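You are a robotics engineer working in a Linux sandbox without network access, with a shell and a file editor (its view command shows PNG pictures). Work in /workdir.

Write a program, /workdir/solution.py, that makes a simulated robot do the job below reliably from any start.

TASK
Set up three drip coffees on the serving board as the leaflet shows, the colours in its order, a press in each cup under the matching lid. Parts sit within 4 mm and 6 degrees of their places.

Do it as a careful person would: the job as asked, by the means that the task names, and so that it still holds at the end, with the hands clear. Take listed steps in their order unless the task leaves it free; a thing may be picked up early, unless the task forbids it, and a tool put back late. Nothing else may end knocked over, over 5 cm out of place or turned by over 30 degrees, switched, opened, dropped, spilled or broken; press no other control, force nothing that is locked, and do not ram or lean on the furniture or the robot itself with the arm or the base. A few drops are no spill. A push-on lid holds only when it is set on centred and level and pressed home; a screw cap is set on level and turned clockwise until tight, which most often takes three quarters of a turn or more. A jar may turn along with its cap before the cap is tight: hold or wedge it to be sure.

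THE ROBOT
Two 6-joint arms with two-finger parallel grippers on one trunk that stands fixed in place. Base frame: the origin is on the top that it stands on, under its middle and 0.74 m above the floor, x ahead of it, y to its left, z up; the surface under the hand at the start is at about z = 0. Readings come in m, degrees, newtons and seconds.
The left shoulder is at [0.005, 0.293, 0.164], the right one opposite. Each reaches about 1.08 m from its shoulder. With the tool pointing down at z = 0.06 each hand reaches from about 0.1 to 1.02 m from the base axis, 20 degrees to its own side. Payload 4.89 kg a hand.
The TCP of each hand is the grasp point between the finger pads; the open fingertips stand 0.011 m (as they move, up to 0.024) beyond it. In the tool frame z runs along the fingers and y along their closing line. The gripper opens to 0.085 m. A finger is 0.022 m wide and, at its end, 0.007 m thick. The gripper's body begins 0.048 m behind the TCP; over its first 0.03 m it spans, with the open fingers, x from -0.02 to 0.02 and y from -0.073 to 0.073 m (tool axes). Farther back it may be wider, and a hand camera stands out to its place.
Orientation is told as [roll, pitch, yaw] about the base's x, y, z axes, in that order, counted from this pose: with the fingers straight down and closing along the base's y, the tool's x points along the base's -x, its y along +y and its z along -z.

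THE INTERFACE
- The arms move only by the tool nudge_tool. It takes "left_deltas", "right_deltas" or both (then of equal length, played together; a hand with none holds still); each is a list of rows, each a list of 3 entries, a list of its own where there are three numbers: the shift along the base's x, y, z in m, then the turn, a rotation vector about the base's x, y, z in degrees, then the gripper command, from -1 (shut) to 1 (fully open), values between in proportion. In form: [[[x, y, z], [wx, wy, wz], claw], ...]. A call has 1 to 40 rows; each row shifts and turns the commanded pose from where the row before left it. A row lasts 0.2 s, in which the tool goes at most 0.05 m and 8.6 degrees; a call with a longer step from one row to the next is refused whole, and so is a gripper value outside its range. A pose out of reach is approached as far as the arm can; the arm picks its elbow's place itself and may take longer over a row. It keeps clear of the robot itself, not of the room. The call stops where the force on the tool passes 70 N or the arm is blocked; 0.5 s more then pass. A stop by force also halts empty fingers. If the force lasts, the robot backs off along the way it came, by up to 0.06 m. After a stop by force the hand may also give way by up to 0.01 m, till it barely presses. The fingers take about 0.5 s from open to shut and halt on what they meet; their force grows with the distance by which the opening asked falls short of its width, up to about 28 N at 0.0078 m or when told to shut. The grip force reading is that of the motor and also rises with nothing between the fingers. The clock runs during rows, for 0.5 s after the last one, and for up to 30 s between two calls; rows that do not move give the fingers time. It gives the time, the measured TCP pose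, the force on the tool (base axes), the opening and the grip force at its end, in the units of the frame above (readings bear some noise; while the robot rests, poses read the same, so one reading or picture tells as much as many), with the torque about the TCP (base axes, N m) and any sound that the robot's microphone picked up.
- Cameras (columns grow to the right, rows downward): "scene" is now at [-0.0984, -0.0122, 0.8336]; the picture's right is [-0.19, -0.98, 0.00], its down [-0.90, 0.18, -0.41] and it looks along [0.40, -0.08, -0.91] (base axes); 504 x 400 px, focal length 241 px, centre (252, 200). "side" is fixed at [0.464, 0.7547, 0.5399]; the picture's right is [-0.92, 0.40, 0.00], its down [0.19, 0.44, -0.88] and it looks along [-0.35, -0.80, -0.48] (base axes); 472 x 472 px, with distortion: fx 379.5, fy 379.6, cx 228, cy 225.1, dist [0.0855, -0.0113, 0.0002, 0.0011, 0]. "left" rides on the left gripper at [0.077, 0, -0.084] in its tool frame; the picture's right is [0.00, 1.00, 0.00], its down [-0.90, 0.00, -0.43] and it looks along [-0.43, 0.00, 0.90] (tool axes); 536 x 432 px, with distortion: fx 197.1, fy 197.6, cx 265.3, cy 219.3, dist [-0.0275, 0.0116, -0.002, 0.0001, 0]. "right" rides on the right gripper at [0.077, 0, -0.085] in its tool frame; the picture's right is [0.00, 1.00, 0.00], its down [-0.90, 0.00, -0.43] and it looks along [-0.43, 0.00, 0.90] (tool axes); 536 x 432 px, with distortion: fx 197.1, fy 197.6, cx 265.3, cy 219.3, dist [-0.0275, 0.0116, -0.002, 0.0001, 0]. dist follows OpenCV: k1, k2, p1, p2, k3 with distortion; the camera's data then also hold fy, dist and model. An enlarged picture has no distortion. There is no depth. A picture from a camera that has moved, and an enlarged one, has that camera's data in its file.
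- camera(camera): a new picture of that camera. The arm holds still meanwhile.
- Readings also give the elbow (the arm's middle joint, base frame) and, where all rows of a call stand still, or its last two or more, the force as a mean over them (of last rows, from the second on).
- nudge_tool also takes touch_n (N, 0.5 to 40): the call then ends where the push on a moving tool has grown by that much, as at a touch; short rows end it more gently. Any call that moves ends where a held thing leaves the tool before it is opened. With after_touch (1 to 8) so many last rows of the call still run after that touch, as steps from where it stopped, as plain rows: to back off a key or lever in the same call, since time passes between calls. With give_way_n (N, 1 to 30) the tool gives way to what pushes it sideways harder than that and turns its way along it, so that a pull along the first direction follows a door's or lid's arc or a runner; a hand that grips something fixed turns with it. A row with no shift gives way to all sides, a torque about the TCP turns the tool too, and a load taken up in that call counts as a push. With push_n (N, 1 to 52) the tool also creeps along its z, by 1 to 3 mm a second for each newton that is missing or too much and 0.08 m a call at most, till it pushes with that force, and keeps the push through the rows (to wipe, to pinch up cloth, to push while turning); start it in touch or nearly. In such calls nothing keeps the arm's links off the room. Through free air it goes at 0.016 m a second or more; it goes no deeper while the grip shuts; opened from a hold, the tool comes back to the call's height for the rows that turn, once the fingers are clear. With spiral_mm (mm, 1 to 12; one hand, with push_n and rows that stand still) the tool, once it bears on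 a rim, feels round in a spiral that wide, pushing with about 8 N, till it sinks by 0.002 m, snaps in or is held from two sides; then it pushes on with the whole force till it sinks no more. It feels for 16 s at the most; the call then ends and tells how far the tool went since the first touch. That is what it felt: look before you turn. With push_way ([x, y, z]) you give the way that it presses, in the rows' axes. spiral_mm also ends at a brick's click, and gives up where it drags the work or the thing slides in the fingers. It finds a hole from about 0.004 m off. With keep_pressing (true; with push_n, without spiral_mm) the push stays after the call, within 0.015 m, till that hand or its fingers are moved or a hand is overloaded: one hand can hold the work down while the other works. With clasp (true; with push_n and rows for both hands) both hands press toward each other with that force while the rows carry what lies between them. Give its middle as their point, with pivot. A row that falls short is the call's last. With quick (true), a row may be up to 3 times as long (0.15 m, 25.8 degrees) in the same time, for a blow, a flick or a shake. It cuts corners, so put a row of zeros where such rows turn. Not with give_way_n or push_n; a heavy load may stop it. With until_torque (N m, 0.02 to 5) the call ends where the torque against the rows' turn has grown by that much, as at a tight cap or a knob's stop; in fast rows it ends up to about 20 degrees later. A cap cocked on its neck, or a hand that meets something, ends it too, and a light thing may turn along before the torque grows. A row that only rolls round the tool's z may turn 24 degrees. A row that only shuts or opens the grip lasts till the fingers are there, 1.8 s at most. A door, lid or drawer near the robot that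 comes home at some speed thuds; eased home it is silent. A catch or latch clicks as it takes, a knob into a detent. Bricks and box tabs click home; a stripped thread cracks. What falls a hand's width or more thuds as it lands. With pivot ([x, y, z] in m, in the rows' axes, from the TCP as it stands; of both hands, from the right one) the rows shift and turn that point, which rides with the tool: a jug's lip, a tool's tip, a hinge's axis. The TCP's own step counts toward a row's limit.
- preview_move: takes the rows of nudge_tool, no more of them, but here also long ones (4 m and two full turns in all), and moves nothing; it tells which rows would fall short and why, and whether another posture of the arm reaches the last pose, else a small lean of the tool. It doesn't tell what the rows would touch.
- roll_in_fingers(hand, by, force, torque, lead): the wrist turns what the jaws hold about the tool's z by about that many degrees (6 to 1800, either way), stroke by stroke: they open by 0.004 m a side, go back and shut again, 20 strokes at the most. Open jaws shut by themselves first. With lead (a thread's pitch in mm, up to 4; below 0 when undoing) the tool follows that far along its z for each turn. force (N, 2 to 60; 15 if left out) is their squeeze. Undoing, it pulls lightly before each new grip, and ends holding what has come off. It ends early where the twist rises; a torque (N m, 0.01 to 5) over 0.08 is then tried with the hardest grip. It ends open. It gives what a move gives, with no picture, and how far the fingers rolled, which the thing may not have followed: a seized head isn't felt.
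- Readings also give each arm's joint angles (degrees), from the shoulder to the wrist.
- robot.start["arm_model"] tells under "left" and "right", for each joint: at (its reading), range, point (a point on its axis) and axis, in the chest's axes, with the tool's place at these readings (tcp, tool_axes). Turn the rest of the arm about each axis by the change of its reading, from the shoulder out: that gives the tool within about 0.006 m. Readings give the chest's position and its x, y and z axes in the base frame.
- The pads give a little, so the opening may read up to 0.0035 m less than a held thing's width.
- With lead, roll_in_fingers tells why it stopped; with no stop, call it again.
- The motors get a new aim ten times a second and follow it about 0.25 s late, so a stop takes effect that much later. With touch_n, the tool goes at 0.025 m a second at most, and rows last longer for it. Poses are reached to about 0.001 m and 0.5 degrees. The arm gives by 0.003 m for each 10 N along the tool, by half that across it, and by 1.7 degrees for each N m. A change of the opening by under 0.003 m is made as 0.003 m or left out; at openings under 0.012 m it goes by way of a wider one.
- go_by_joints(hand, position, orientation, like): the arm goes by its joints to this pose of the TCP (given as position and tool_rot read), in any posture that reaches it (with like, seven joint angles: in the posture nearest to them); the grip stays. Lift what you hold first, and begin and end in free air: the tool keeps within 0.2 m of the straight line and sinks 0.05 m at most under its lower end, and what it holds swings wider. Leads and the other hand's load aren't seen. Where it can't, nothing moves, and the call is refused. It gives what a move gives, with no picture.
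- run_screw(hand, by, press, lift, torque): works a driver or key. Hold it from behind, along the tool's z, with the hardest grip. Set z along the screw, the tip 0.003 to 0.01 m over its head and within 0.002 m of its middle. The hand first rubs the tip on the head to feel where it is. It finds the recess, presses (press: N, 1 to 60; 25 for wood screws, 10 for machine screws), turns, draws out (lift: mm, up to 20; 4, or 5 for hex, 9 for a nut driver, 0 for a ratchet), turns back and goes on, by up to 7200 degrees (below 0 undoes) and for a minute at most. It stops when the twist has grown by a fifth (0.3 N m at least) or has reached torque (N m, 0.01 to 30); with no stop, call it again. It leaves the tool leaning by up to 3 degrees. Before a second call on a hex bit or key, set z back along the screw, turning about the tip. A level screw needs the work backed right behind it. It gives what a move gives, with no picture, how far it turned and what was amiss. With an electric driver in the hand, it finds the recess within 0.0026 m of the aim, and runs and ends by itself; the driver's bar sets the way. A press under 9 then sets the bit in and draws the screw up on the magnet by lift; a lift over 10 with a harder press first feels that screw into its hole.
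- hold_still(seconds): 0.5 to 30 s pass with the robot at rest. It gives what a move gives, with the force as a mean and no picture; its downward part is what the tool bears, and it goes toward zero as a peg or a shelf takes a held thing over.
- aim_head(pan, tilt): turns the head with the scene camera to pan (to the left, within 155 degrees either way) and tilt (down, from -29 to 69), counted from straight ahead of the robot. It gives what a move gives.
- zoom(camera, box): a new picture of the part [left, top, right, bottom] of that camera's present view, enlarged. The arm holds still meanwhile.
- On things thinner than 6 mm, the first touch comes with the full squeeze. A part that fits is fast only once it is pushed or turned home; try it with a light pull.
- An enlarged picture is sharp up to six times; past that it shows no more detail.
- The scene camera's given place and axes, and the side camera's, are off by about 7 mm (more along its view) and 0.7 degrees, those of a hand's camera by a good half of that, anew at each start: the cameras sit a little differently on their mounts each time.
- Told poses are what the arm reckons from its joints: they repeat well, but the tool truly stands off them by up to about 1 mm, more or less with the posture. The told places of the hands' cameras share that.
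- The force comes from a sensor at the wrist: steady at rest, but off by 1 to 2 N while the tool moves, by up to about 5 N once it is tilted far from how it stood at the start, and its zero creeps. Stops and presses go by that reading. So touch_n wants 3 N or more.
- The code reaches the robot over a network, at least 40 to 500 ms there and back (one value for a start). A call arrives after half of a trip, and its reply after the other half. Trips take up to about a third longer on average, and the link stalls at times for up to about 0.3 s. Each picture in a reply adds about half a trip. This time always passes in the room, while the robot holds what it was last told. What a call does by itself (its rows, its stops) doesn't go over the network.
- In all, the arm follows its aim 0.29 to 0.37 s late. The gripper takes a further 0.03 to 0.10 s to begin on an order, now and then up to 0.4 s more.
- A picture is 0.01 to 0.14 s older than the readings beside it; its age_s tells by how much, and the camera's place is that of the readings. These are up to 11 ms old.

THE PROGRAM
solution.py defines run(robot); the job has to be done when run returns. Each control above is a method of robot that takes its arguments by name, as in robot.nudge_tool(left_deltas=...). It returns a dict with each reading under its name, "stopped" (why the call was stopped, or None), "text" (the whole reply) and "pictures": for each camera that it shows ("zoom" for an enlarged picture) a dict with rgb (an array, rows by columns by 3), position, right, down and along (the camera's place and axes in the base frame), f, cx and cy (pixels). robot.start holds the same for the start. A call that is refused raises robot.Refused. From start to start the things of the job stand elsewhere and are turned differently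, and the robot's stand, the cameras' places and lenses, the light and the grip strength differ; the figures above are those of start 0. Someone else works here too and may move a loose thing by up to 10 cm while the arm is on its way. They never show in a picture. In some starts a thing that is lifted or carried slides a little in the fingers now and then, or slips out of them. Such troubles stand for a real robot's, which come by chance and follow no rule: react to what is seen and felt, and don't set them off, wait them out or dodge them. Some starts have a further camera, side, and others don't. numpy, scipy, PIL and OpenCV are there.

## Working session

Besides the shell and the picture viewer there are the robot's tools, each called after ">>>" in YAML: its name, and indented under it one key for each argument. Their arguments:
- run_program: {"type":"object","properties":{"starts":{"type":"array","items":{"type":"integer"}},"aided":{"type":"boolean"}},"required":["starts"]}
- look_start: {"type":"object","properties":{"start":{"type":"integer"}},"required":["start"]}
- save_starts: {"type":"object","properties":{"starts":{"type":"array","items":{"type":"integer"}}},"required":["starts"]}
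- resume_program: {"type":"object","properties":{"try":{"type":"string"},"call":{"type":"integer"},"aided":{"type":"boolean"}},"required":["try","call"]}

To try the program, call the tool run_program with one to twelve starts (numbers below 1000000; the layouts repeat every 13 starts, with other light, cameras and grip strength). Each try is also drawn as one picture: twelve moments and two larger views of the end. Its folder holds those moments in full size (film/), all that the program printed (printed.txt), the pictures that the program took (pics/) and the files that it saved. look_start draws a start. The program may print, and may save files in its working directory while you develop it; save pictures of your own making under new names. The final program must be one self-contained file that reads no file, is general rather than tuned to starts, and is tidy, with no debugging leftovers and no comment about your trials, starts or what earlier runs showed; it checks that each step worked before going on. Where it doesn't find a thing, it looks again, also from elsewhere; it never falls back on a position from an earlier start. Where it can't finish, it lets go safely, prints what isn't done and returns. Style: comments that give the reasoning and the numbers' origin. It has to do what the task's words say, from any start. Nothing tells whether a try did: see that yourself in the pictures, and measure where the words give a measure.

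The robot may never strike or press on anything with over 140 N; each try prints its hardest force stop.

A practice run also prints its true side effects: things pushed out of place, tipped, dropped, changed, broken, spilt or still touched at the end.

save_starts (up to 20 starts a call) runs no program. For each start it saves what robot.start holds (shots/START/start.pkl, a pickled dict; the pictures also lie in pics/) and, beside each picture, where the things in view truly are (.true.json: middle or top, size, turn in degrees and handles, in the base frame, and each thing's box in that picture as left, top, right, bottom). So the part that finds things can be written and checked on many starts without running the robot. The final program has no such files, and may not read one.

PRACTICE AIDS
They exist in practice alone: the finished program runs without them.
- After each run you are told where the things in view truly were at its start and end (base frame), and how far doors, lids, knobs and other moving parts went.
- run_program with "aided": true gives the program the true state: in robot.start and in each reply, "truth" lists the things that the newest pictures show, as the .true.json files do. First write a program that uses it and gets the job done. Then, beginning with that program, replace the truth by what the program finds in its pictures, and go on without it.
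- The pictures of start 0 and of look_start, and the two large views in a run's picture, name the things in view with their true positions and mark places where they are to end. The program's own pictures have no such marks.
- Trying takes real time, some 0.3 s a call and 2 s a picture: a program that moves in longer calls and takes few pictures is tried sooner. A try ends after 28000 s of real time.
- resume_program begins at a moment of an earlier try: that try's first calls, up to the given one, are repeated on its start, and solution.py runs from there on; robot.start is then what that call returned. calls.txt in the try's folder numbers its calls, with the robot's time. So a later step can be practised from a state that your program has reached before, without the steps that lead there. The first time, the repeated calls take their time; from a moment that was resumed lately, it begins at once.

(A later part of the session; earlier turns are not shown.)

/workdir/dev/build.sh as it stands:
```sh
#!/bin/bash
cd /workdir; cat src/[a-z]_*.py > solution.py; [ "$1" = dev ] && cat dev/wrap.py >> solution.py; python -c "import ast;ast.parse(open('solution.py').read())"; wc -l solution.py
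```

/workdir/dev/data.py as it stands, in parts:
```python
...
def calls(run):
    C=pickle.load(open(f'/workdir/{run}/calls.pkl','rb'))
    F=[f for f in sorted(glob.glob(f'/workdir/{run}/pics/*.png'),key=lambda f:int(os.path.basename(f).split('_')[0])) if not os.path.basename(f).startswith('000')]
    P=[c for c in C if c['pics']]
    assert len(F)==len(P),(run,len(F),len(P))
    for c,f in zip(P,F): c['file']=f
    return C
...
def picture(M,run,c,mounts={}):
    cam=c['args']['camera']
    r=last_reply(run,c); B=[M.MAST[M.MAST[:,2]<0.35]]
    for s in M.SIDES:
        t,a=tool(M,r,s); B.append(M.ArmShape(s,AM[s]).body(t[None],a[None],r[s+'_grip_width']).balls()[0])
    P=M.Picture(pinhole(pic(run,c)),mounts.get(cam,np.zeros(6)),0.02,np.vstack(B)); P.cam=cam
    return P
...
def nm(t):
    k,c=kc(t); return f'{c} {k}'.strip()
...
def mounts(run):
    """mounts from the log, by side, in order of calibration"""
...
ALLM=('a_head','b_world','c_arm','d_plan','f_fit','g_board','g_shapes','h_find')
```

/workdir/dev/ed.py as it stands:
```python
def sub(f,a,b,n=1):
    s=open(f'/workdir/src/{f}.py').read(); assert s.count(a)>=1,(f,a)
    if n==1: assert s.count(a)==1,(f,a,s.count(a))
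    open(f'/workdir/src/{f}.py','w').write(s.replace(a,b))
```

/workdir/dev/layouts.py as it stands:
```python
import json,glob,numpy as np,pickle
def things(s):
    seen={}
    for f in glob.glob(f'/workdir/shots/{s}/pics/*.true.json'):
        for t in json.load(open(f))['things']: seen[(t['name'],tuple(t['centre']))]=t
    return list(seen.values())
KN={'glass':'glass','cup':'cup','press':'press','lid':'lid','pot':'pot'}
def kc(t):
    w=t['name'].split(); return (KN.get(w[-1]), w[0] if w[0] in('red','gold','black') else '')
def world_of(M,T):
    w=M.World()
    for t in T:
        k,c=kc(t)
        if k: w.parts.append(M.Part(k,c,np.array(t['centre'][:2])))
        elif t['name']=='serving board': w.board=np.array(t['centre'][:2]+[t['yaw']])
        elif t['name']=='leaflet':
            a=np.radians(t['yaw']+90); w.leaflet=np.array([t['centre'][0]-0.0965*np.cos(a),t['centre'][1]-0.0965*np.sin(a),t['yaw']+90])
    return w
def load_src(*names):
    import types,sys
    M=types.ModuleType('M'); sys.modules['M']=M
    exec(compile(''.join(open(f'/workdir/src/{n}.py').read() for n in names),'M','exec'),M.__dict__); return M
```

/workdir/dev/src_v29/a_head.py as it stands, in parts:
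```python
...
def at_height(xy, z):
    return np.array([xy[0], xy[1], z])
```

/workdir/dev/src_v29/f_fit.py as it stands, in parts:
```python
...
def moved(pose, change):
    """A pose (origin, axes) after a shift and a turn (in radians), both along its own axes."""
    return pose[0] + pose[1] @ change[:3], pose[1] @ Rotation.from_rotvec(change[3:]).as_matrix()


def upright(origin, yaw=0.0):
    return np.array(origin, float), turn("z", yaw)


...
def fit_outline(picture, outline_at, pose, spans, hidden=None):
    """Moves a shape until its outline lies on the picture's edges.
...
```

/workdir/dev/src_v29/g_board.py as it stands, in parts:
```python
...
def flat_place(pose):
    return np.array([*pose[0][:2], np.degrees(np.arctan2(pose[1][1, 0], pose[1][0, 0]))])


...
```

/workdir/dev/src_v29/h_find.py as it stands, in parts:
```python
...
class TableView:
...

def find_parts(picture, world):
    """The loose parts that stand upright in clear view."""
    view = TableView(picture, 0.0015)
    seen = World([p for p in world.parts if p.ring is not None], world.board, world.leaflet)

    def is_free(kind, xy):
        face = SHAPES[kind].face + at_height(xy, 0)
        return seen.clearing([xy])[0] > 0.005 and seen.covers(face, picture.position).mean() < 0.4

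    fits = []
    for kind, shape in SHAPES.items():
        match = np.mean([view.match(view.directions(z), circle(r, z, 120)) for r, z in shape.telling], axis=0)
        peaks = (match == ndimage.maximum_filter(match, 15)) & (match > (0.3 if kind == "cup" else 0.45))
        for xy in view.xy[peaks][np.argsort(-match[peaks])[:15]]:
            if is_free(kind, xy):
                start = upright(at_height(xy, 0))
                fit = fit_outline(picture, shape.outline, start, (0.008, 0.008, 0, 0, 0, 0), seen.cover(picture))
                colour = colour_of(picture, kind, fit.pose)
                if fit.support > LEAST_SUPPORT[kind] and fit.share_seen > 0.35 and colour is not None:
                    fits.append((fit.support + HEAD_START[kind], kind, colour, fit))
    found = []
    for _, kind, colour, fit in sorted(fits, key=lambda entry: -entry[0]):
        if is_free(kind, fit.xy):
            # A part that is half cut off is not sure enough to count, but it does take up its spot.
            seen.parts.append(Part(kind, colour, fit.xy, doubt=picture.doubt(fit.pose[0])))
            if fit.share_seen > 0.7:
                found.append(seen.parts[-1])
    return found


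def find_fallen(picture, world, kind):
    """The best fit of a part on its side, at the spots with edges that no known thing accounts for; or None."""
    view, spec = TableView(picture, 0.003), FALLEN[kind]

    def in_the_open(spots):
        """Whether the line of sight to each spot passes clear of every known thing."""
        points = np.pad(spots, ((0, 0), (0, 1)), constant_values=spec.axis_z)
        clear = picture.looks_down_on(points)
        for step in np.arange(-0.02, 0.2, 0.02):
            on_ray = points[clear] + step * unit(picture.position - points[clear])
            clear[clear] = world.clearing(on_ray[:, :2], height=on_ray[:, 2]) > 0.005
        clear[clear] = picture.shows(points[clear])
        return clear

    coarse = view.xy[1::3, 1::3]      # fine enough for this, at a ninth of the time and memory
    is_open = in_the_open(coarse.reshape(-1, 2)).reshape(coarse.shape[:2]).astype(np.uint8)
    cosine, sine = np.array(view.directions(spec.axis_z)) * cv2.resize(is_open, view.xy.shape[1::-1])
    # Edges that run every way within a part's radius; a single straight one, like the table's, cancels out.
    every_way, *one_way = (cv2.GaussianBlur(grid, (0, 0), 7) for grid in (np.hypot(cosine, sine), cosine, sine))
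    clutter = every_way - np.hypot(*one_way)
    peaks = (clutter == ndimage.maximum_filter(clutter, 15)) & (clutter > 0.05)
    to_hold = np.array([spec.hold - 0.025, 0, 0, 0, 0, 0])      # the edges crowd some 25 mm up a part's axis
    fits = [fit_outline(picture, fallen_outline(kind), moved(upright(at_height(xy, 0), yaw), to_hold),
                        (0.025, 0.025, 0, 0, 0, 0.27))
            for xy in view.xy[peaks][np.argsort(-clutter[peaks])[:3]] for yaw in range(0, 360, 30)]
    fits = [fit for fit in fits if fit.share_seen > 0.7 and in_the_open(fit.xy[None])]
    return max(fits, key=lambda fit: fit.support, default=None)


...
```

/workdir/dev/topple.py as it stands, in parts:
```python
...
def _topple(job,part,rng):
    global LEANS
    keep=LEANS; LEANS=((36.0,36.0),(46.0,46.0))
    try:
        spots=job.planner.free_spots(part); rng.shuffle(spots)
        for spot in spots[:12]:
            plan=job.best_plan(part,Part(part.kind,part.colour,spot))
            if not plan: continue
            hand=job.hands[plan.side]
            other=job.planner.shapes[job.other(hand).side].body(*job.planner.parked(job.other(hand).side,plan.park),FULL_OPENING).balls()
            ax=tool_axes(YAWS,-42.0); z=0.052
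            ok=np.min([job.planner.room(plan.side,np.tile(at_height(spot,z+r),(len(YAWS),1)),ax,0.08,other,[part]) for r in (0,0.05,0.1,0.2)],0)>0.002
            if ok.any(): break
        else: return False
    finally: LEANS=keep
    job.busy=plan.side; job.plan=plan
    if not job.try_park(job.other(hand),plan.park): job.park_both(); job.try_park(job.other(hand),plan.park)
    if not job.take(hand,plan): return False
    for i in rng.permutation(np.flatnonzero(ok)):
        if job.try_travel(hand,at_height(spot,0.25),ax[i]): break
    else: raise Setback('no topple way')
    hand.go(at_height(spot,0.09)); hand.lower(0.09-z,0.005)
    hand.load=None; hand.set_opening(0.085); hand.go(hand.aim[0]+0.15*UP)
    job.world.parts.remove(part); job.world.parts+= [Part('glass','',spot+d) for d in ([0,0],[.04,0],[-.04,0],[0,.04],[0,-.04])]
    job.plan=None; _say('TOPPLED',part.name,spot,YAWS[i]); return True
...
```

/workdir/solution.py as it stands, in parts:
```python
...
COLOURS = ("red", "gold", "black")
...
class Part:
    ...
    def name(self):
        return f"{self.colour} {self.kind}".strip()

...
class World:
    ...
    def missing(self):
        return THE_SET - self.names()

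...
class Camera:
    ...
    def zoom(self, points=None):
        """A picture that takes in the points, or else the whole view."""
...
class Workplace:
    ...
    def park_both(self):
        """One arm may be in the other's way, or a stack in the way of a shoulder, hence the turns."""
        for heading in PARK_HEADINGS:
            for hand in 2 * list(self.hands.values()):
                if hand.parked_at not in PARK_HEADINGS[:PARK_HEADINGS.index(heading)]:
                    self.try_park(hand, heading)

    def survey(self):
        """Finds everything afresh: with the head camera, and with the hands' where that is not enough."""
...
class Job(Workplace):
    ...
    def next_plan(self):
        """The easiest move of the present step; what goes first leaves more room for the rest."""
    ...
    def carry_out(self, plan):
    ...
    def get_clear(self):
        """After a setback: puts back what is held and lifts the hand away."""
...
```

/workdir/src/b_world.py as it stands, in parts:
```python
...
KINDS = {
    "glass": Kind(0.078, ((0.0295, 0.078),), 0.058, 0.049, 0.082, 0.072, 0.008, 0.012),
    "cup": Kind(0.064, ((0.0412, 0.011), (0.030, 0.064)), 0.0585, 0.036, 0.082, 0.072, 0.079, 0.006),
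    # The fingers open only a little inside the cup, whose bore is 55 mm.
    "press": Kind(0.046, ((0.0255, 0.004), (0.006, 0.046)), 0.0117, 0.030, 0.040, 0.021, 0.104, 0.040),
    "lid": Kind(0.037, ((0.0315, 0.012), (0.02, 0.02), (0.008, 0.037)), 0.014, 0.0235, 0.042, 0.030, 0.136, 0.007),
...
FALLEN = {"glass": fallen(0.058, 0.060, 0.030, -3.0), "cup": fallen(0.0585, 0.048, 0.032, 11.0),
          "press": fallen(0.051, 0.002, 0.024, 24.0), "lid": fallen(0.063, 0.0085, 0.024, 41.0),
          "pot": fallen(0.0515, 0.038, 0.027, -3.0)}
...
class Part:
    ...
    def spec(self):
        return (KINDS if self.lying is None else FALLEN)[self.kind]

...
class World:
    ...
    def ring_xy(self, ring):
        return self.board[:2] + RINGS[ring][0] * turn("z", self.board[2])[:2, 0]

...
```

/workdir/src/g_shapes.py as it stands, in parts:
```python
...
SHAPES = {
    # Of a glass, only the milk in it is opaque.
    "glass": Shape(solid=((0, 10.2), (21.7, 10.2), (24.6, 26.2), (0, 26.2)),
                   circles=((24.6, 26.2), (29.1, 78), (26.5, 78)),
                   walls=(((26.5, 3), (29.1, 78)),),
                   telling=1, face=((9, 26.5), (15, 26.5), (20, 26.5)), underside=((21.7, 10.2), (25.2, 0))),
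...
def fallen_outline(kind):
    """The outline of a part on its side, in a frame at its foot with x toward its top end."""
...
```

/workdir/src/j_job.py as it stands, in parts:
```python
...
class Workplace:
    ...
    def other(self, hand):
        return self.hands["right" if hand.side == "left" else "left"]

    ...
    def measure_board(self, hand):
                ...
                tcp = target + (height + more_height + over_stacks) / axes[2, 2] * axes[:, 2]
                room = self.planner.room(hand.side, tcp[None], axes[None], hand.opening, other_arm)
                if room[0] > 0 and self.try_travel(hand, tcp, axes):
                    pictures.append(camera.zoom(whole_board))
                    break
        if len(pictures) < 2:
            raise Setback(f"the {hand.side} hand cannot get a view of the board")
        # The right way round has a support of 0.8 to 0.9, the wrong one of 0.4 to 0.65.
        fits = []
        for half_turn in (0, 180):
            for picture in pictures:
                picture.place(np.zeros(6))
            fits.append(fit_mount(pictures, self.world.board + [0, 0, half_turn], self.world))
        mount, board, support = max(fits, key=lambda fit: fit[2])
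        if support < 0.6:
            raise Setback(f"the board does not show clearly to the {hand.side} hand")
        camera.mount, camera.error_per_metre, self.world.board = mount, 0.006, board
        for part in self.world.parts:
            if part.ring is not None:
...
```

```bash
cd /workdir/dev; python - <<'E'
from ed import sub
sub('h_find','''def find_parts(picture, world):
''','''def fits_on_side(picture, kind, xy):
    """Fits of a fallen part round a spot with its edges, which crowd some 25 mm up its axis; one for each heading."""
    to_hold = np.array([FALLEN[kind].hold - 0.025, 0, 0, 0, 0, 0])
    return [fit_outline(picture, fallen_outline(kind), moved(upright(at_height(xy, 0), yaw), to_hold),
                        (0.025, 0.025, 0, 0, 0, 0.27)) for yaw in range(0, 360, 30)]


def find_parts(picture, world):
''')
sub('h_find','''    fits = []
    for kind, shape in SHAPES.items():
''','''    def stands(kind, fit):
        """An overturned lid's rim can look like a standing one's, but the right outline fits better by 0.1 or more."""
        return kind != "lid" or all(other.support < fit.support for other in fits_on_side(picture, kind, fit.xy))

    fits = []
    for kind, shape in SHAPES.items():
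''')
sub('h_find','''        if is_free(kind, fit.xy):
            # A part''','''        if is_free(kind, fit.xy) and stands(kind, fit):
            # A part''')
sub('h_find','''    to_hold = np.array([spec.hold - 0.025, 0, 0, 0, 0, 0])      # the edges crowd some 25 mm up a part's axis
    fits = [fit_outline(picture, fallen_outline(kind), moved(upright(at_height(xy, 0), yaw), to_hold),
                        (0.025, 0.025, 0, 0, 0, 0.27))
            for xy in view.xy[peaks][np.argsort(-clutter[peaks])[:3]] for yaw in range(0, 360, 30)]
    fits = [fit for fit in fits if fit.share_seen > 0.7 and in_the_open(fit.xy[None])]
''','''    fits = [fit for xy in view.xy[peaks][np.argsort(-clutter[peaks])[:3]] for fit in fits_on_side(picture, kind, xy)
            if fit.share_seen > 0.7 and in_the_open(fit.xy[None])]
''')
E
cat t_false.py | head -40; cat > t_lid4.py <<'E'
from data import *
M=load_src(*ALLM)
run='runs/033_start2608'; C=calls(run); mt=mounts(run)
for c in C:
    if c['n']>420 and c['n']<600 and c['name']=='zoom' and c['tag'][0] in('look_for_parts','still_there'):
        T=[t for t in c['reply'].get('truth',[]) if nm(t)=='gold lid']
        P=picture(M,run,c,mt)
        w=M.World(board=np.array([0.2624,-0.1049,269.66]),leaflet=np.array([0.5349,-0.004,6.3]))
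        w.parts=[M.Part(k,'',w.ring_xy(r),M.KINDS[k].seat_z,r) for r in range(3) for k in('glass','cup','lid')]
        F=M.find_parts(P,w); w.parts.append(M.Part('pot','',np.array([0.416,-0.148])))
        f=M.find_fallen(P,w,'lid')
        if F or f: print(c['n'],c['args']['camera'],bool(T),[p.name for p in F],f and (round(f.support,2),f.xy.round(3),round(M.flat_place(f.pose)[2])))
E
OMP_NUM_THREADS=1 python t_lid4.py
```

```text
import sys,time; sys.path.insert(0,'/workdir/dev')
from data import *
from layouts import things,world_of
from multiprocessing import Pool
cv2.setNumThreads(1); np.set_printoptions(precision=3,suppress=True,linewidth=200)
M=load_src(*ALLM)
def work(r):
    s=int(r.split('start')[1]); out=[]; C=bytag(r,'look_for_parts')+bytag(r,'still_there')+bytag(r,'close_look'); w0=world_of(M,things(s%13)); n=0; mo=mounts(r)
    for c in C:
        L=[t for t in truth(c) if kc(t)[0] and t['tilt']>45]
        if not L: continue
        P=picture(M,r,c,mo); w=M.World([],w0.board,w0.leaflet); n+=len(L)
        for p in M.find_parts(P,w):
            for t in L:
                if np.linalg.norm(np.array(t['centre'][:2])-p.xy)<0.04:
                    f=M.fit_outline(P,M.SHAPES[p.kind].outline,M.upright(p.foot),(0.003,0.003,0,0,0,0))
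                    im=draw(P,f.edges,scale=2); u,v=(P.project(M.at_height(f.xy,0.03))*2).astype(int); q=int(0.07/P.pixel_size(f.pose[0])*2)
                    out.append((f'{r} {c["n"]} {P.cam} {c["tag"][1]} lying {nm(t)} as {p.name} sup {f.support:.2f}',cv2.resize(cv2.getRectSubPix(im,(2*q,2*q),(float(u),float(v))),(200,200),interpolation=cv2.INTER_AREA)))
    return out,n
with Pool(2) as p: R=p.map(work,sys.argv[1:],1)
print(sum(r[1] for r in R)); O=sum([r[0] for r in R],[]); print('\n'.join(o[0] for o in O)); show([o[1] for o in O],8)
425 scene True [] (np.float64(0.19), array([ 0.155, -0.408]), -149)
426 scene True [] (np.float64(0.21), array([-0.068, -0.064]), 153)
427 scene True [] (np.float64(0.28), array([-0.086,  0.531]), -98)
428 scene True [] (np.float64(0.31), array([ 0.309, -0.534]), 44)
429 scene True ['pot'] (np.float64(0.73), array([ 0.472, -0.046]), -53)
430 scene True [] (np.float64(0.25), array([0.232, 0.693]), -85)
433 left True [] (np.float64(0.27), array([0.5  , 0.577]), 178)
434 left True [] (np.float64(0.09), array([0.523, 0.25 ]), -67)
435 left True [] (np.float64(0.25), array([0.515, 0.567]), -48)
440 right True [] (np.float64(0.32), array([ 0.459, -0.739]), 88)
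441 right True ['pot'] (np.float64(0.33), array([ 0.454, -0.739]), 90)
442 right True ['pot'] (np.float64(0.7), array([ 0.472, -0.052]), -49)
447 left True [] (np.float64(0.22), array([-0.094,  0.544]), 3)
448 left True [] (np.float64(0.22), array([0.368, 0.583]), 128)
451 left True ['pot'] (np.float64(0.29), array([ 0.452, -0.018]), 163)
452 left True [] (np.float64(0.32), array([ 0.267, -0.367]), 52)
453 left True [] (np.float64(0.29), array([0.432, 0.534]), -90)
454 left True ['pot'] (np.float64(0.33), array([ 0.289, -0.362]), 136)
455 left True ['pot'] (np.float64(0.63), array([ 0.471, -0.055]), -100)
456 left True [] (np.float64(0.29), array([0.432, 0.534]), -90)
459 left True ['pot'] (np.float64(0.55), array([ 0.466, -0.053]), 32)
460 left True [] (np.float64(0.15), array([0.037, 0.035]), 22)
461 left True ['pot'] (np.float64(0.46), array([ 0.499, -0.002]), -173)
466 right True [] (np.float64(0.27), array([ 0.094, -0.787]), 90)
467 right True [] (np.float64(0.39), array([ 0.398, -0.802]), -175)
470 right True ['pot'] (np.float64(0.24), array([ 0.446, -0.057]), -177)
471 right True ['pot'] (np.float64(0.2), array([ 0.056, -0.018]), 15)
472 right True [] (np.float64(0.11), array([0.148, 0.393]), -29)
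473 right True ['pot'] (np.float64(0.19), array([ 0.684, -0.753]), 21)
474 right True ['pot'] (np.float64(0.77), array([ 0.474, -0.053]), -51)
475 right True [] (np.float64(0.17), array([0.321, 0.488]), -91)
478 right True ['pot'] (np.float64(0.34), array([ 0.506, -0.121]), -171)
479 right True ['pot'] (np.float64(0.79), array([ 0.474, -0.05 ]), -49)
480 right True [] (np.float64(0.12), array([ 0.17 , -0.203]), -16)
481 right True ['pot'] (np.float64(0.82), array([ 0.474, -0.051]), -49)
482 right True [] (np.float64(0.26), array([0.233, 0.201]), -58)
488 scene True [] (np.float64(0.64), array([-0.042, -0.714]), 91)
489 scene True [] (np.float64(0.26), array([-0.068,  0.069]), -137)
490 scene True [] (np.float64(0.33), array([0.11 , 0.674]), -90)
491 scene True [] (np.float64(0.22), array([ 0.265, -0.716]), 79)
492 scene True ['pot'] (np.float64(0.75), array([ 0.468, -0.048]), -54)
493 scene True [] (np.float64(0.25), array([0.344, 0.526]), -87)
496 left True [] (np.float64(0.26), array([0.5  , 0.576]), 174)
497 left True [] (np.float64(0.07), array([0.577, 0.256]), -31)
498 left True [] (np.float64(0.24), array([0.5  , 0.576]), 175)
503 right True [] (np.float64(0.32), array([ 0.497, -0.738]), 89)
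504 right True ['pot'] (np.float64(0.33), array([ 0.514, -0.741]), 79)
505 right True ['pot'] (np.float64(0.7), array([ 0.472, -0.051]), -49)
510 left True [] (np.float64(0.21), array([-0.094,  0.545]), 1)
511 left True [] (np.float64(0.2), array([0.36 , 0.588]), 110)
514 left True ['pot'] (np.float64(0.34), array([ 0.287, -0.365]), 137)
515 left True [] (np.float64(0.35), array([ 0.281, -0.375]), 142)
516 left True [] (np.float64(0.3), array([0.426, 0.534]), -88)
517 left True ['pot'] (np.float64(0.34), array([ 0.289, -0.362]), 136)
518 left True ['pot'] (np.float64(0.62), array([ 0.47 , -0.055]), -102)
519 left True [] (np.float64(0.3), array([0.421, 0.534]), -89)
522 left True ['pot'] (np.float64(0.54), array([ 0.098, -0.332]), 67)
523 left True [] (np.float64(0.34), array([0.484, 0.142]), -169)
524 left True ['pot'] (np.float64(0.44), array([ 0.499, -0.002]), -173)
529 right True [] (np.float64(0.35), array([ 0.106, -0.793]), 120)
530 right True [] (np.float64(0.39), array([ 0.398, -0.811]), -173)
533 right True ['pot'] (np.float64(0.21), array([ 0.444, -0.099]), -176)
534 right True ['pot'] (np.float64(0.25), array([ 0.448, -0.084]), -175)
535 right True [] (np.float64(0.18), array([ 0.341, -0.041]), 127)
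536 right True ['pot'] (np.float64(0.2), array([ 0.447, -0.087]), -178)
537 right True ['pot'] (np.float64(0.74), array([ 0.474, -0.053]), -51)
538 right True [] (np.float64(0.17), array([0.306, 0.489]), -95)
541 right True ['pot'] (np.float64(0.34), array([ 0.504, -0.123]), 179)
542 right True ['pot'] (np.float64(0.79), array([ 0.474, -0.05 ]), -49)
543 right True [] (np.float64(0.11), array([ 0.167, -0.209]), -54)
544 right True ['pot'] (np.float64(0.82), array([ 0.474, -0.05 ]), -49)
545 right True [] (np.float64(0.31), array([0.416, 0.121]), 178)
551 scene True [] (np.float64(0.43), array([ 0.235, -0.828]), 92)
552 scene True [] (np.float64(0.25), array([ 0.351, -0.131]), -85)
553 scene True [] (np.float64(0.31), array([-0.055,  0.681]), -90)
554 scene True [] (np.float64(0.18), array([ 0.264, -0.747]), 90)
555 scene True ['pot'] (np.float64(0.72), array([ 0.47 , -0.047]), -54)
556 scene True [] (np.float64(0.23), array([0.367, 0.528]), -87)
559 left True [] (np.float64(0.24), array([0.499, 0.576]), 177)
560 left True [] (np.float64(0.09), array([0.56 , 0.255]), -29)
561 left True [] (np.float64(0.22), array([0.52 , 0.571]), -36)
566 right True [] (np.float64(0.34), array([ 0.454, -0.739]), 89)
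567 right True ['pot'] (np.float64(0.32), array([ 0.457, -0.738]), 89)
568 right True ['pot'] (np.float64(0.69), array([ 0.472, -0.051]), -49)
573 left True [] (np.float64(0.22), array([-0.094,  0.549]), 5)
574 left True [] (np.float64(0.2), array([0.366, 0.583]), 49)
577 left True ['pot'] (np.float64(0.31), array([ 0.454, -0.018]), 158)
578 left True [] (np.float64(0.51), array([ 0.274, -0.344]), 94)
579 left True [] (np.float64(0.3), array([0.426, 0.534]), -89)
580 left True ['pot'] (np.float64(0.26), array([ 0.319, -0.325]), 136)
581 left True ['pot'] (np.float64(0.63), array([ 0.47 , -0.055]), -101)
582 left True [] (np.float64(0.31), array([0.421, 0.534]), -89)
587 right True ['pot'] (np.float64(0.79), array([ 0.475, -0.054]), -49)
593 scene True [] (np.float64(0.18), array([ 0.154, -0.408]), -149)
594 scene True [] (np.float64(0.22), array([-0.068, -0.064]), 152)
595 scene True [] (np.float64(0.28), array([-0.085,  0.531]), -98)
596 scene True [] (np.float64(0.36), array([ 0.291, -0.521]), 70)
597 scene True ['pot'] (np.float64(0.75), array([ 0.472, -0.046]), -53)
598 scene True [] (np.float64(0.13), array([0.336, 0.772]), 114)
```

```bash
cd /workdir/dev; grep -n "def look_for_fallen" -A18 ../src/j_job.py; grep -n "fits_on_side" ../src/*.py; grep -n '"lid"' ../src/b_world.py ../src/g_shapes.py
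```

```text
130:    def look_for_fallen(self, name, pictures):
131-        """Searches the pictures for a part that may lie on its side, and notes it down if it shows.
132-
133-        In its best view it has a support of 0.55 or more; other clutter reaches 0.35 to 0.5. A doubtful
134-        find is worth a closer look, unless the part is more likely to be in its seat.
135-        """
136-        colour, _, kind = name.rpartition(" ")
137-        best, to_beat = None, 0.55 if any(part.name == name and not part.seen for part in self.world.parts) else 0.42
138-        for fit in filter(None, (find_fallen(picture, self.world, kind) for picture in pictures)):
139-            if fit.support > to_beat:
140-                best, to_beat = fit, fit.support
141-            if to_beat > 0.57:
142-                break
143-        if best:
144-            self.world.parts.append(Part(kind, colour, best.xy, lying=flat_place(best.pose)[2]))
145-
146-    def take_note(self, picture):
147-        """Brings the list of parts up to date with a picture; gives the parts that it showed."""
148-        shown = []
../src/h_find.py:82:def fits_on_side(picture, kind, xy):
../src/h_find.py:100:        return kind != "lid" or all(other.support < fit.support for other in fits_on_side(picture, kind, fit.xy))
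../src/h_find.py:144:    fits = [fit for xy in view.xy[peaks][np.argsort(-clutter[peaks])[:3]] for fit in fits_on_side(picture, kind, xy)
../src/b_world.py:34:    "lid": Kind(0.037, ((0.0315, 0.012), (0.02, 0.02), (0.008, 0.037)), 0.014, 0.0235, 0.042, 0.030, 0.136, 0.007),
../src/b_world.py:55:          "press": fallen(0.051, 0.002, 0.024, 24.0), "lid": fallen(0.063, 0.0085, 0.024, 41.0),
../src/b_world.py:58:THE_SET = Counter({"glass": 3, "press": 3, "pot": 1, **{f"{c} {kind}": 1 for c in COLOURS for kind in ("cup", "lid")}})
../src/g_shapes.py:64:    "lid": Shape(solid=((0, 15), (18.7, 15), (22.7, 0), (25.2, 0), (26, 7), (31.5, 8), (31.5, 9.5), (20, 19), (7, 21),
```

```bash
cd /workdir/dev; python - <<'E'
from ed import sub
sub('j_job','''        In its best view it has a support of 0.55 or more; other clutter reaches 0.35 to 0.5. A doubtful
        find is worth a closer look, unless the part is more likely to be in its seat.
        """
        colour, _, kind = name.rpartition(" ")
        best, to_beat = None, 0.55 if any(part.name == name and not part.seen for part in self.world.parts) else 0.42
        for fit in filter(None, (find_fallen(picture, self.world, kind) for picture in pictures)):
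            if fit.support > to_beat:
                best, to_beat = fit, fit.support
            if to_beat > 0.57:
                break
        if best:
''','''        In its best view it has a support of 0.55 or more; other clutter mostly stays under 0.5. A doubtful
        find is worth a closer look, unless the part is more likely to be in its seat.
        """
        colour, _, kind = name.rpartition(" ")
        least = 0.55 if any(part.name == name and not part.seen for part in self.world.parts) else 0.42
        fits = filter(None, (find_fallen(picture, self.world, kind) for picture in pictures))
        best = max(fits, key=lambda fit: fit.support, default=None)
        if best and best.support > least:
''')
E
cat > standup_lid.py <<'E'
def _run(robot):
    job=Job(robot); seed=int(abs(robot.start['left_position'][0])*1e4); rng=np.random.default_rng(seed)
    for colour in rng.permutation(COLOURS)[:2]:
        try:
            job.get_clear(); job.survey()
            part=next(p for p in job.world.parts if p.name==colour+' lid')
            if not _topple(job,part,rng): print(colour,'not toppled'); continue
        except (Setback,StopIteration) as e: print(colour,'prep',e); continue
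        for k in range(3):
            try:
                job.get_clear(); job.survey(); n=0
                while any(p.lying is not None for p in job.world.parts) and n<6: n+=1; job.carry_out(job.next_plan())
                print(colour,'tries',k,'moves',n,'missing',dict(job.world.missing())); break
            except Setback as e: print(colour,e)
    job.get_clear(); job.park_both(); job.head.zoom()
E
cd ..; dev/build.sh dev; cat dev/topple.py dev/standup_lid.py >> solution.py; python -c "import ast;ast.parse(open('solution.py').read())"
```

```text
1964 solution.py
```

>>> run_program:
  starts: [2,5,9]
  aided: true

```text
start 2: the program ran to its end; ended at 247 s after 118 calls; force stops 0; side effects: none; picture: runs/034_start2/film.png
truly, at the start (base frame, m): serving board middle [0.255, 0.088, 0.01], turned -87.0 degrees; coffee glass middle [0.474, 0.396, 0.039], turned -120.0 degrees; gold phin cup middle [0.445, 0.261, 0.032], turned 134.0 degrees; phin press middle [0.107, 0.124, 0.023], turned -161.0 degrees; gold phin lid middle [0.305, -0.18, 0.019], turned 33.0 degrees; coffee glass middle [0.17, 0.573, 0.039], turned 176.0 degrees; black phin cup middle [0.26, 0.448, 0.032], turned -23.0 degrees; phin press middle [0.488, -0.329, 0.023], turned 74.0 degrees; black phin lid middle [0.135, -0.2, 0.019], turned -93.0 degrees; coffee glass middle [0.101, 0.262, 0.039], turned 163.0 degrees; red phin cup middle [0.456, 0.054, 0.032], turned -62.0 degrees; phin press middle [0.178, -0.355, 0.023], turned -162.0 degrees; red phin lid middle [0.439, -0.103, 0.019], turned 120.0 degrees; sugar pot middle [0.357, 0.034, 0.031], turned 92.0 degrees; leaflet middle [0.648, -0.007, 0.133], turned -86.0 degrees
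truly, at the end (base frame, m): serving board middle [0.255, 0.088, 0.01], turned -87.0 degrees; coffee glass middle [0.474, 0.396, 0.039], turned -120.0 degrees; gold phin cup middle [0.445, 0.261, 0.032], turned 134.0 degrees; phin press middle [0.107, 0.124, 0.023], turned -161.0 degrees; gold phin lid middle [0.305, -0.18, 0.019], turned 33.0 degrees; coffee glass middle [0.17, 0.573, 0.039], turned 176.0 degrees; black phin cup middle [0.26, 0.448, 0.032], turned -23.0 degrees; phin press middle [0.488, -0.329, 0.023], turned 74.0 degrees; black phin lid middle [0.135, -0.2, 0.019], turned -93.0 degrees; coffee glass middle [0.101, 0.262, 0.039], turned 163.0 degrees; red phin cup middle [0.456, 0.054, 0.032], turned -62.0 degrees; phin press middle [0.178, -0.355, 0.023], turned -162.0 degrees; red phin lid middle [0.325, -0.5, 0.019], turned 22.0 degrees; sugar pot middle [0.357, 0.034, 0.031], turned 92.0 degrees; burner ear middle [0.241, -0.926, 0.05], turned 90.0 degrees; burner ear middle [0.239, -1.004, 0.05], turned -90.0 degrees
gold prep there is no free way for the left hand
red tries 0 moves 0 missing {}
real 316

start 5: the program ran to its end; ended at 251 s after 133 calls; force stops 0; side effects: none; picture: runs/034_start5/film.png
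truly, at the start (base frame, m): serving board middle [0.239, 0.088, 0.01], turned -89.0 degrees; coffee glass middle [0.383, 0.433, 0.039], turned 177.0 degrees; gold phin cup middle [0.363, 0.317, 0.032], turned 152.0 degrees; phin press middle [0.116, -0.005, 0.023], turned 116.0 degrees; gold phin lid middle [0.361, -0.075, 0.019], turned -23.0 degrees; coffee glass middle [0.04, 0.169, 0.039], turned 99.0 degrees; black phin cup middle [0.45, 0.551, 0.032], turned 20.0 degrees; phin press middle [0.233, -0.219, 0.023], turned -59.0 degrees; black phin lid middle [0.357, -0.192, 0.019], turned 80.0 degrees; coffee glass middle [0.246, 0.362, 0.039], turned -89.0 degrees; red phin cup middle [0.422, 0.159, 0.032], turned 147.0 degrees; phin press middle [0.162, -0.34, 0.023], turned -179.0 degrees; red phin lid middle [0.124, -0.098, 0.019], turned 86.0 degrees; sugar pot middle [0.401, 0.028, 0.031], turned 5.0 degrees; leaflet middle [0.646, 0.078, 0.133], turned -86.0 degrees
truly, at the end (base frame, m): serving board middle [0.239, 0.088, 0.01], turned -89.0 degrees; coffee glass middle [0.383, 0.433, 0.039], turned 177.0 degrees; gold phin cup middle [0.363, 0.317, 0.032], turned 152.0 degrees; phin press middle [0.116, -0.005, 0.023], turned 116.0 degrees; gold phin lid middle [0.361, -0.075, 0.019], turned -23.0 degrees; coffee glass middle [0.04, 0.169, 0.039], turned 99.0 degrees; black phin cup middle [0.45, 0.551, 0.032], turned 20.0 degrees; phin press middle [0.233, -0.219, 0.023], turned -59.0 degrees; black phin lid middle [0.349, -0.409, 0.019], turned -19.0 degrees; coffee glass middle [0.246, 0.362, 0.039], turned -89.0 degrees; red phin cup middle [0.422, 0.159, 0.032], turned 147.0 degrees; phin press middle [0.162, -0.34, 0.023], turned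 -179.0 degrees; red phin lid middle [0.393, -0.362, 0.019], turned 69.0 degrees; sugar pot middle [0.401, 0.028, 0.031], turned 5.0 degrees; burner ear middle [0.24, -0.926, 0.05], turned 90.0 degrees; burner ear middle [0.239, -1.004, 0.05], turned -90.0 degrees
black tries 0 moves 0 missing {}
red tries 0 moves 0 missing {}
real 308

start 9: the program ran to its end; ended at 232 s after 106 calls; force stops 0; side effects: none; picture: runs/034_start9/film.png
truly, at the start (base frame, m): serving board middle [0.265, 0.102, 0.01], turned -87.0 degrees; coffee glass middle [0.184, 0.518, 0.039], turned 135.0 degrees; gold phin cup middle [0.289, 0.397, 0.032], turned -166.0 degrees; phin press middle [0.426, 0.073, 0.023], turned -130.0 degrees; gold phin lid middle [0.37, -0.184, 0.019], turned -170.0 degrees; coffee glass middle [0.445, 0.435, 0.039], turned -6.0 degrees; black phin cup middle [0.476, 0.53, 0.032], turned -4.0 degrees; phin press middle [0.212, -0.179, 0.023], turned -101.0 degrees; black phin lid middle [0.337, -0.279, 0.019], turned 111.0 degrees; coffee glass middle [0.056, 0.234, 0.039], turned 127.0 degrees; red phin cup middle [0.447, 0.289, 0.032], turned 41.0 degrees; phin press middle [0.159, -0.266, 0.023], turned 130.0 degrees; red phin lid middle [0.068, -0.101, 0.019], turned 125.0 degrees; sugar pot middle [0.081, 0.129, 0.031], turned -55.0 degrees; leaflet middle [0.643, 0.024, 0.133], turned -84.0 degrees
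truly, at the end (base frame, m): serving board middle [0.265, 0.102, 0.01], turned -87.0 degrees; coffee glass middle [0.184, 0.518, 0.039], turned 135.0 degrees; gold phin cup middle [0.289, 0.397, 0.032], turned -166.0 degrees; phin press middle [0.426, 0.073, 0.023], turned -130.0 degrees; gold phin lid middle [0.491, -0.167, 0.019], turned -144.0 degrees; coffee glass middle [0.445, 0.435, 0.039], turned -6.0 degrees; black phin cup middle [0.476, 0.53, 0.032], turned -4.0 degrees; phin press middle [0.212, -0.179, 0.023], turned -101.0 degrees; black phin lid middle [0.337, -0.279, 0.019], turned 111.0 degrees; coffee glass middle [0.056, 0.234, 0.039], turned 127.0 degrees; red phin cup middle [0.447, 0.289, 0.032], turned 41.0 degrees; phin press middle [0.159, -0.266, 0.023], turned 130.0 degrees; red phin lid middle [0.068, -0.101, 0.019], turned 125.0 degrees; sugar pot middle [0.081, 0.129, 0.031], turned -55.0 degrees; burner ear middle [0.241, -0.926, 0.05], turned 90.0 degrees; burner ear middle [0.239, -1.004, 0.05], turned -90.0 degrees
red prep there is no free way for the left hand
gold tries 0 moves 0 missing {}
real 301
```

```bash
cd /workdir; sed -e 's/LEANS=((36.0,36.0),(46.0,46.0))/LEANS=((-40.0,-40.0),(-46.0,-46.0))/' -e 's/ax=tool_axes(YAWS,-42.0); z=0.052/ax=tool_axes(YAWS,75.0); z=0.056/' dev/topple.py > dev/topple_lid.py
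python - <<'E'
s=open('/workdir/dev/standup_lid.py').read()
s=s.replace("for colour in rng.permutation(COLOURS)[:2]:","for colour in rng.permutation(COLOURS):")
open('/workdir/dev/standup_lid.py','w').write(s)
E
dev/build.sh dev; cat dev/topple_lid.py dev/standup_lid.py >> solution.py; python -c "import ast;ast.parse(open('solution.py').read())"
```

```text
1964 solution.py
```

>>> run_program:
  starts: [5,9]
  aided: true

```text
start 5: the program ran to its end; ended at 616 s after 406 calls; force stops 2, the hardest at 272 N; side effects: pressed on phin bench with the arm or base; picture: runs/035_start5/film.png
truly, at the start (base frame, m): serving board middle [0.239, 0.088, 0.01], turned -89.0 degrees; coffee glass middle [0.383, 0.433, 0.039], turned 177.0 degrees; gold phin cup middle [0.363, 0.317, 0.032], turned 152.0 degrees; phin press middle [0.116, -0.005, 0.023], turned 116.0 degrees; gold phin lid middle [0.361, -0.075, 0.019], turned -23.0 degrees; coffee glass middle [0.04, 0.169, 0.039], turned 99.0 degrees; black phin cup middle [0.45, 0.551, 0.032], turned 20.0 degrees; phin press middle [0.233, -0.219, 0.023], turned -59.0 degrees; black phin lid middle [0.357, -0.192, 0.019], turned 80.0 degrees; coffee glass middle [0.246, 0.362, 0.039], turned -89.0 degrees; red phin cup middle [0.422, 0.159, 0.032], turned 147.0 degrees; phin press middle [0.162, -0.34, 0.023], turned -179.0 degrees; red phin lid middle [0.124, -0.098, 0.019], turned 86.0 degrees; sugar pot middle [0.401, 0.028, 0.031], turned 5.0 degrees; leaflet middle [0.646, 0.078, 0.133], turned -86.0 degrees
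truly, at the end (base frame, m): serving board middle [0.239, 0.088, 0.01], turned -89.0 degrees; coffee glass middle [0.383, 0.433, 0.039], turned 177.0 degrees; gold phin cup middle [0.363, 0.317, 0.032], turned 152.0 degrees; phin press middle [0.116, -0.005, 0.023], turned 116.0 degrees; gold phin lid middle [0.49, -0.152, 0.017], turned -35.0 degrees; coffee glass middle [0.04, 0.169, 0.039], turned 99.0 degrees; black phin cup middle [0.45, 0.551, 0.032], turned 20.0 degrees; phin press middle [0.233, -0.219, 0.023], turned -59.0 degrees; black phin lid middle [0.395, -0.267, 0.019], turned 126.0 degrees; coffee glass middle [0.246, 0.362, 0.039], turned -89.0 degrees; red phin cup middle [0.422, 0.159, 0.032], turned 147.0 degrees; phin press middle [0.162, -0.34, 0.023], turned -179.0 degrees; red phin lid middle [0.373, -0.383, 0.019], turned 5.0 degrees; sugar pot middle [0.401, 0.028, 0.031], turned 5.0 degrees; leaflet middle [0.646, 0.078, 0.133], turned -86.0 degrees
black tries 0 moves 1 missing {}
red tries 0 moves 1 missing {}
gold prep the right hand was stopped: stopped in row 2 (right hand): the force on the tool passed its limit at 127 N (the readings are from after the stop); the commanded pose is now the measured one
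real 767

start 9: the program ran to its end; ended at 628 s after 296 calls; force stops 0; side effects: none; picture: runs/035_start9/film.png
truly, at the start (base frame, m): serving board middle [0.265, 0.102, 0.01], turned -87.0 degrees; coffee glass middle [0.184, 0.518, 0.039], turned 135.0 degrees; gold phin cup middle [0.289, 0.397, 0.032], turned -166.0 degrees; phin press middle [0.426, 0.073, 0.023], turned -130.0 degrees; gold phin lid middle [0.37, -0.184, 0.019], turned -170.0 degrees; coffee glass middle [0.445, 0.435, 0.039], turned -6.0 degrees; black phin cup middle [0.476, 0.53, 0.032], turned -4.0 degrees; phin press middle [0.212, -0.179, 0.023], turned -101.0 degrees; black phin lid middle [0.337, -0.279, 0.019], turned 111.0 degrees; coffee glass middle [0.056, 0.234, 0.039], turned 127.0 degrees; red phin cup middle [0.447, 0.289, 0.032], turned 41.0 degrees; phin press middle [0.159, -0.266, 0.023], turned 130.0 degrees; red phin lid middle [0.068, -0.101, 0.019], turned 125.0 degrees; sugar pot middle [0.081, 0.129, 0.031], turned -55.0 degrees; leaflet middle [0.643, 0.024, 0.133], turned -84.0 degrees
truly, at the end (base frame, m): serving board middle [0.265, 0.102, 0.01], turned -87.0 degrees; coffee glass middle [0.184, 0.518, 0.039], turned 135.0 degrees; gold phin cup middle [0.289, 0.397, 0.032], turned -166.0 degrees; phin press middle [0.426, 0.073, 0.023], turned -130.0 degrees; gold phin lid middle [0.434, -0.064, 0.019], turned 144.0 degrees; coffee glass middle [0.445, 0.435, 0.039], turned -6.0 degrees; black phin cup middle [0.476, 0.53, 0.032], turned -4.0 degrees; phin press middle [0.212, -0.179, 0.023], turned -101.0 degrees; black phin lid middle [0.337, -0.279, 0.019], turned 111.0 degrees; coffee glass middle [0.056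, 0.234, 0.039], turned 127.0 degrees; red phin cup middle [0.447, 0.289, 0.032], turned 41.0 degrees; phin press middle [0.159, -0.266, 0.023], turned 130.0 degrees; red phin lid middle [0.448, -0.174, 0.019], turned -124.0 degrees; sugar pot middle [0.081, 0.129, 0.031], turned -55.0 degrees; burner ear middle [0.241, -0.926, 0.05], turned 90.0 degrees; burner ear middle [0.239, -1.004, 0.05], turned -90.0 degrees
red tries 0 moves 1 missing {}
gold tries 0 moves 1 missing {}
black not toppled
real 770
```

```bash
cd /workdir; grep -n "force\|SETBACK\|TOPPLED\|PLAN\|stood\|fallen" runs/035_start5/log.txt | cut -c1-260; cd dev; python - <<'E'
from data import *
np.set_printoptions(precision=3,suppress=True,linewidth=200)
C=calls('runs/035_start5')
for c in C[-32:]:
    r=c['reply']
    if c['name']=='nudge_tool':
        side='left' if 'left_deltas' in c['args'] else 'right'; rows=c['args'][side+'_deltas']
        print(c['n'],c['tag'][:4],side,len(rows),np.sum([x[0] for x in rows],0),r[side+'_position'],r[side+'_tool_rot'],r[side+'_contact_force'],r[side+'_grip_width'],(r['stopped'] or '')[:90])
E
```

```text
18:[62] TOPPLED black lid [ 0.34 -0.36] 40.0
57:[128]   fallen black lid 38 [(array([ 0.3495, -0.3423]), -158, 'true-me [-17.5   5.3 -12. ] tilt 131')]
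59:[128] PLAN black lid [ 0.3495 -0.3423] -> None [ 0.34 -0.28] right park 120.0 lean -1.0 22.24983631287958 10.0 3.9
64:[143]   stood black lid
78:[178] TOPPLED red lid [ 0.34 -0.36] -10.0
116:[242]   fallen red lid 37 [(array([ 0.3161, -0.3624]), -12, 'true-me [ -3.1   7.4 -12. ] tilt 131')]
118:[242] PLAN red lid [ 0.3161 -0.3624] -> None [ 0.38 -0.4 ] right park 120.0 lean 52.0 -12.352041679346154 -70.0 2.6
123:[257]   stood red lid
137:[292]   !! nudge_tool stopped in row 1 (right hand): the force on the tool passed its limit at 272 N (the readings are from after the stop); the commanded pose is now the measured one
138:[293]   !! nudge_tool stopped in row 2 (right hand): the force on the tool passed its limit at 127 N (the readings are from after the stop); the commanded pose is now the measured one
139:[293] SETBACK the right hand was stopped: stopped in row 2 (right hand): the force on the tool passed its limit at 127 N (the readings are from after the stop); the commanded pose is now the measured one
```

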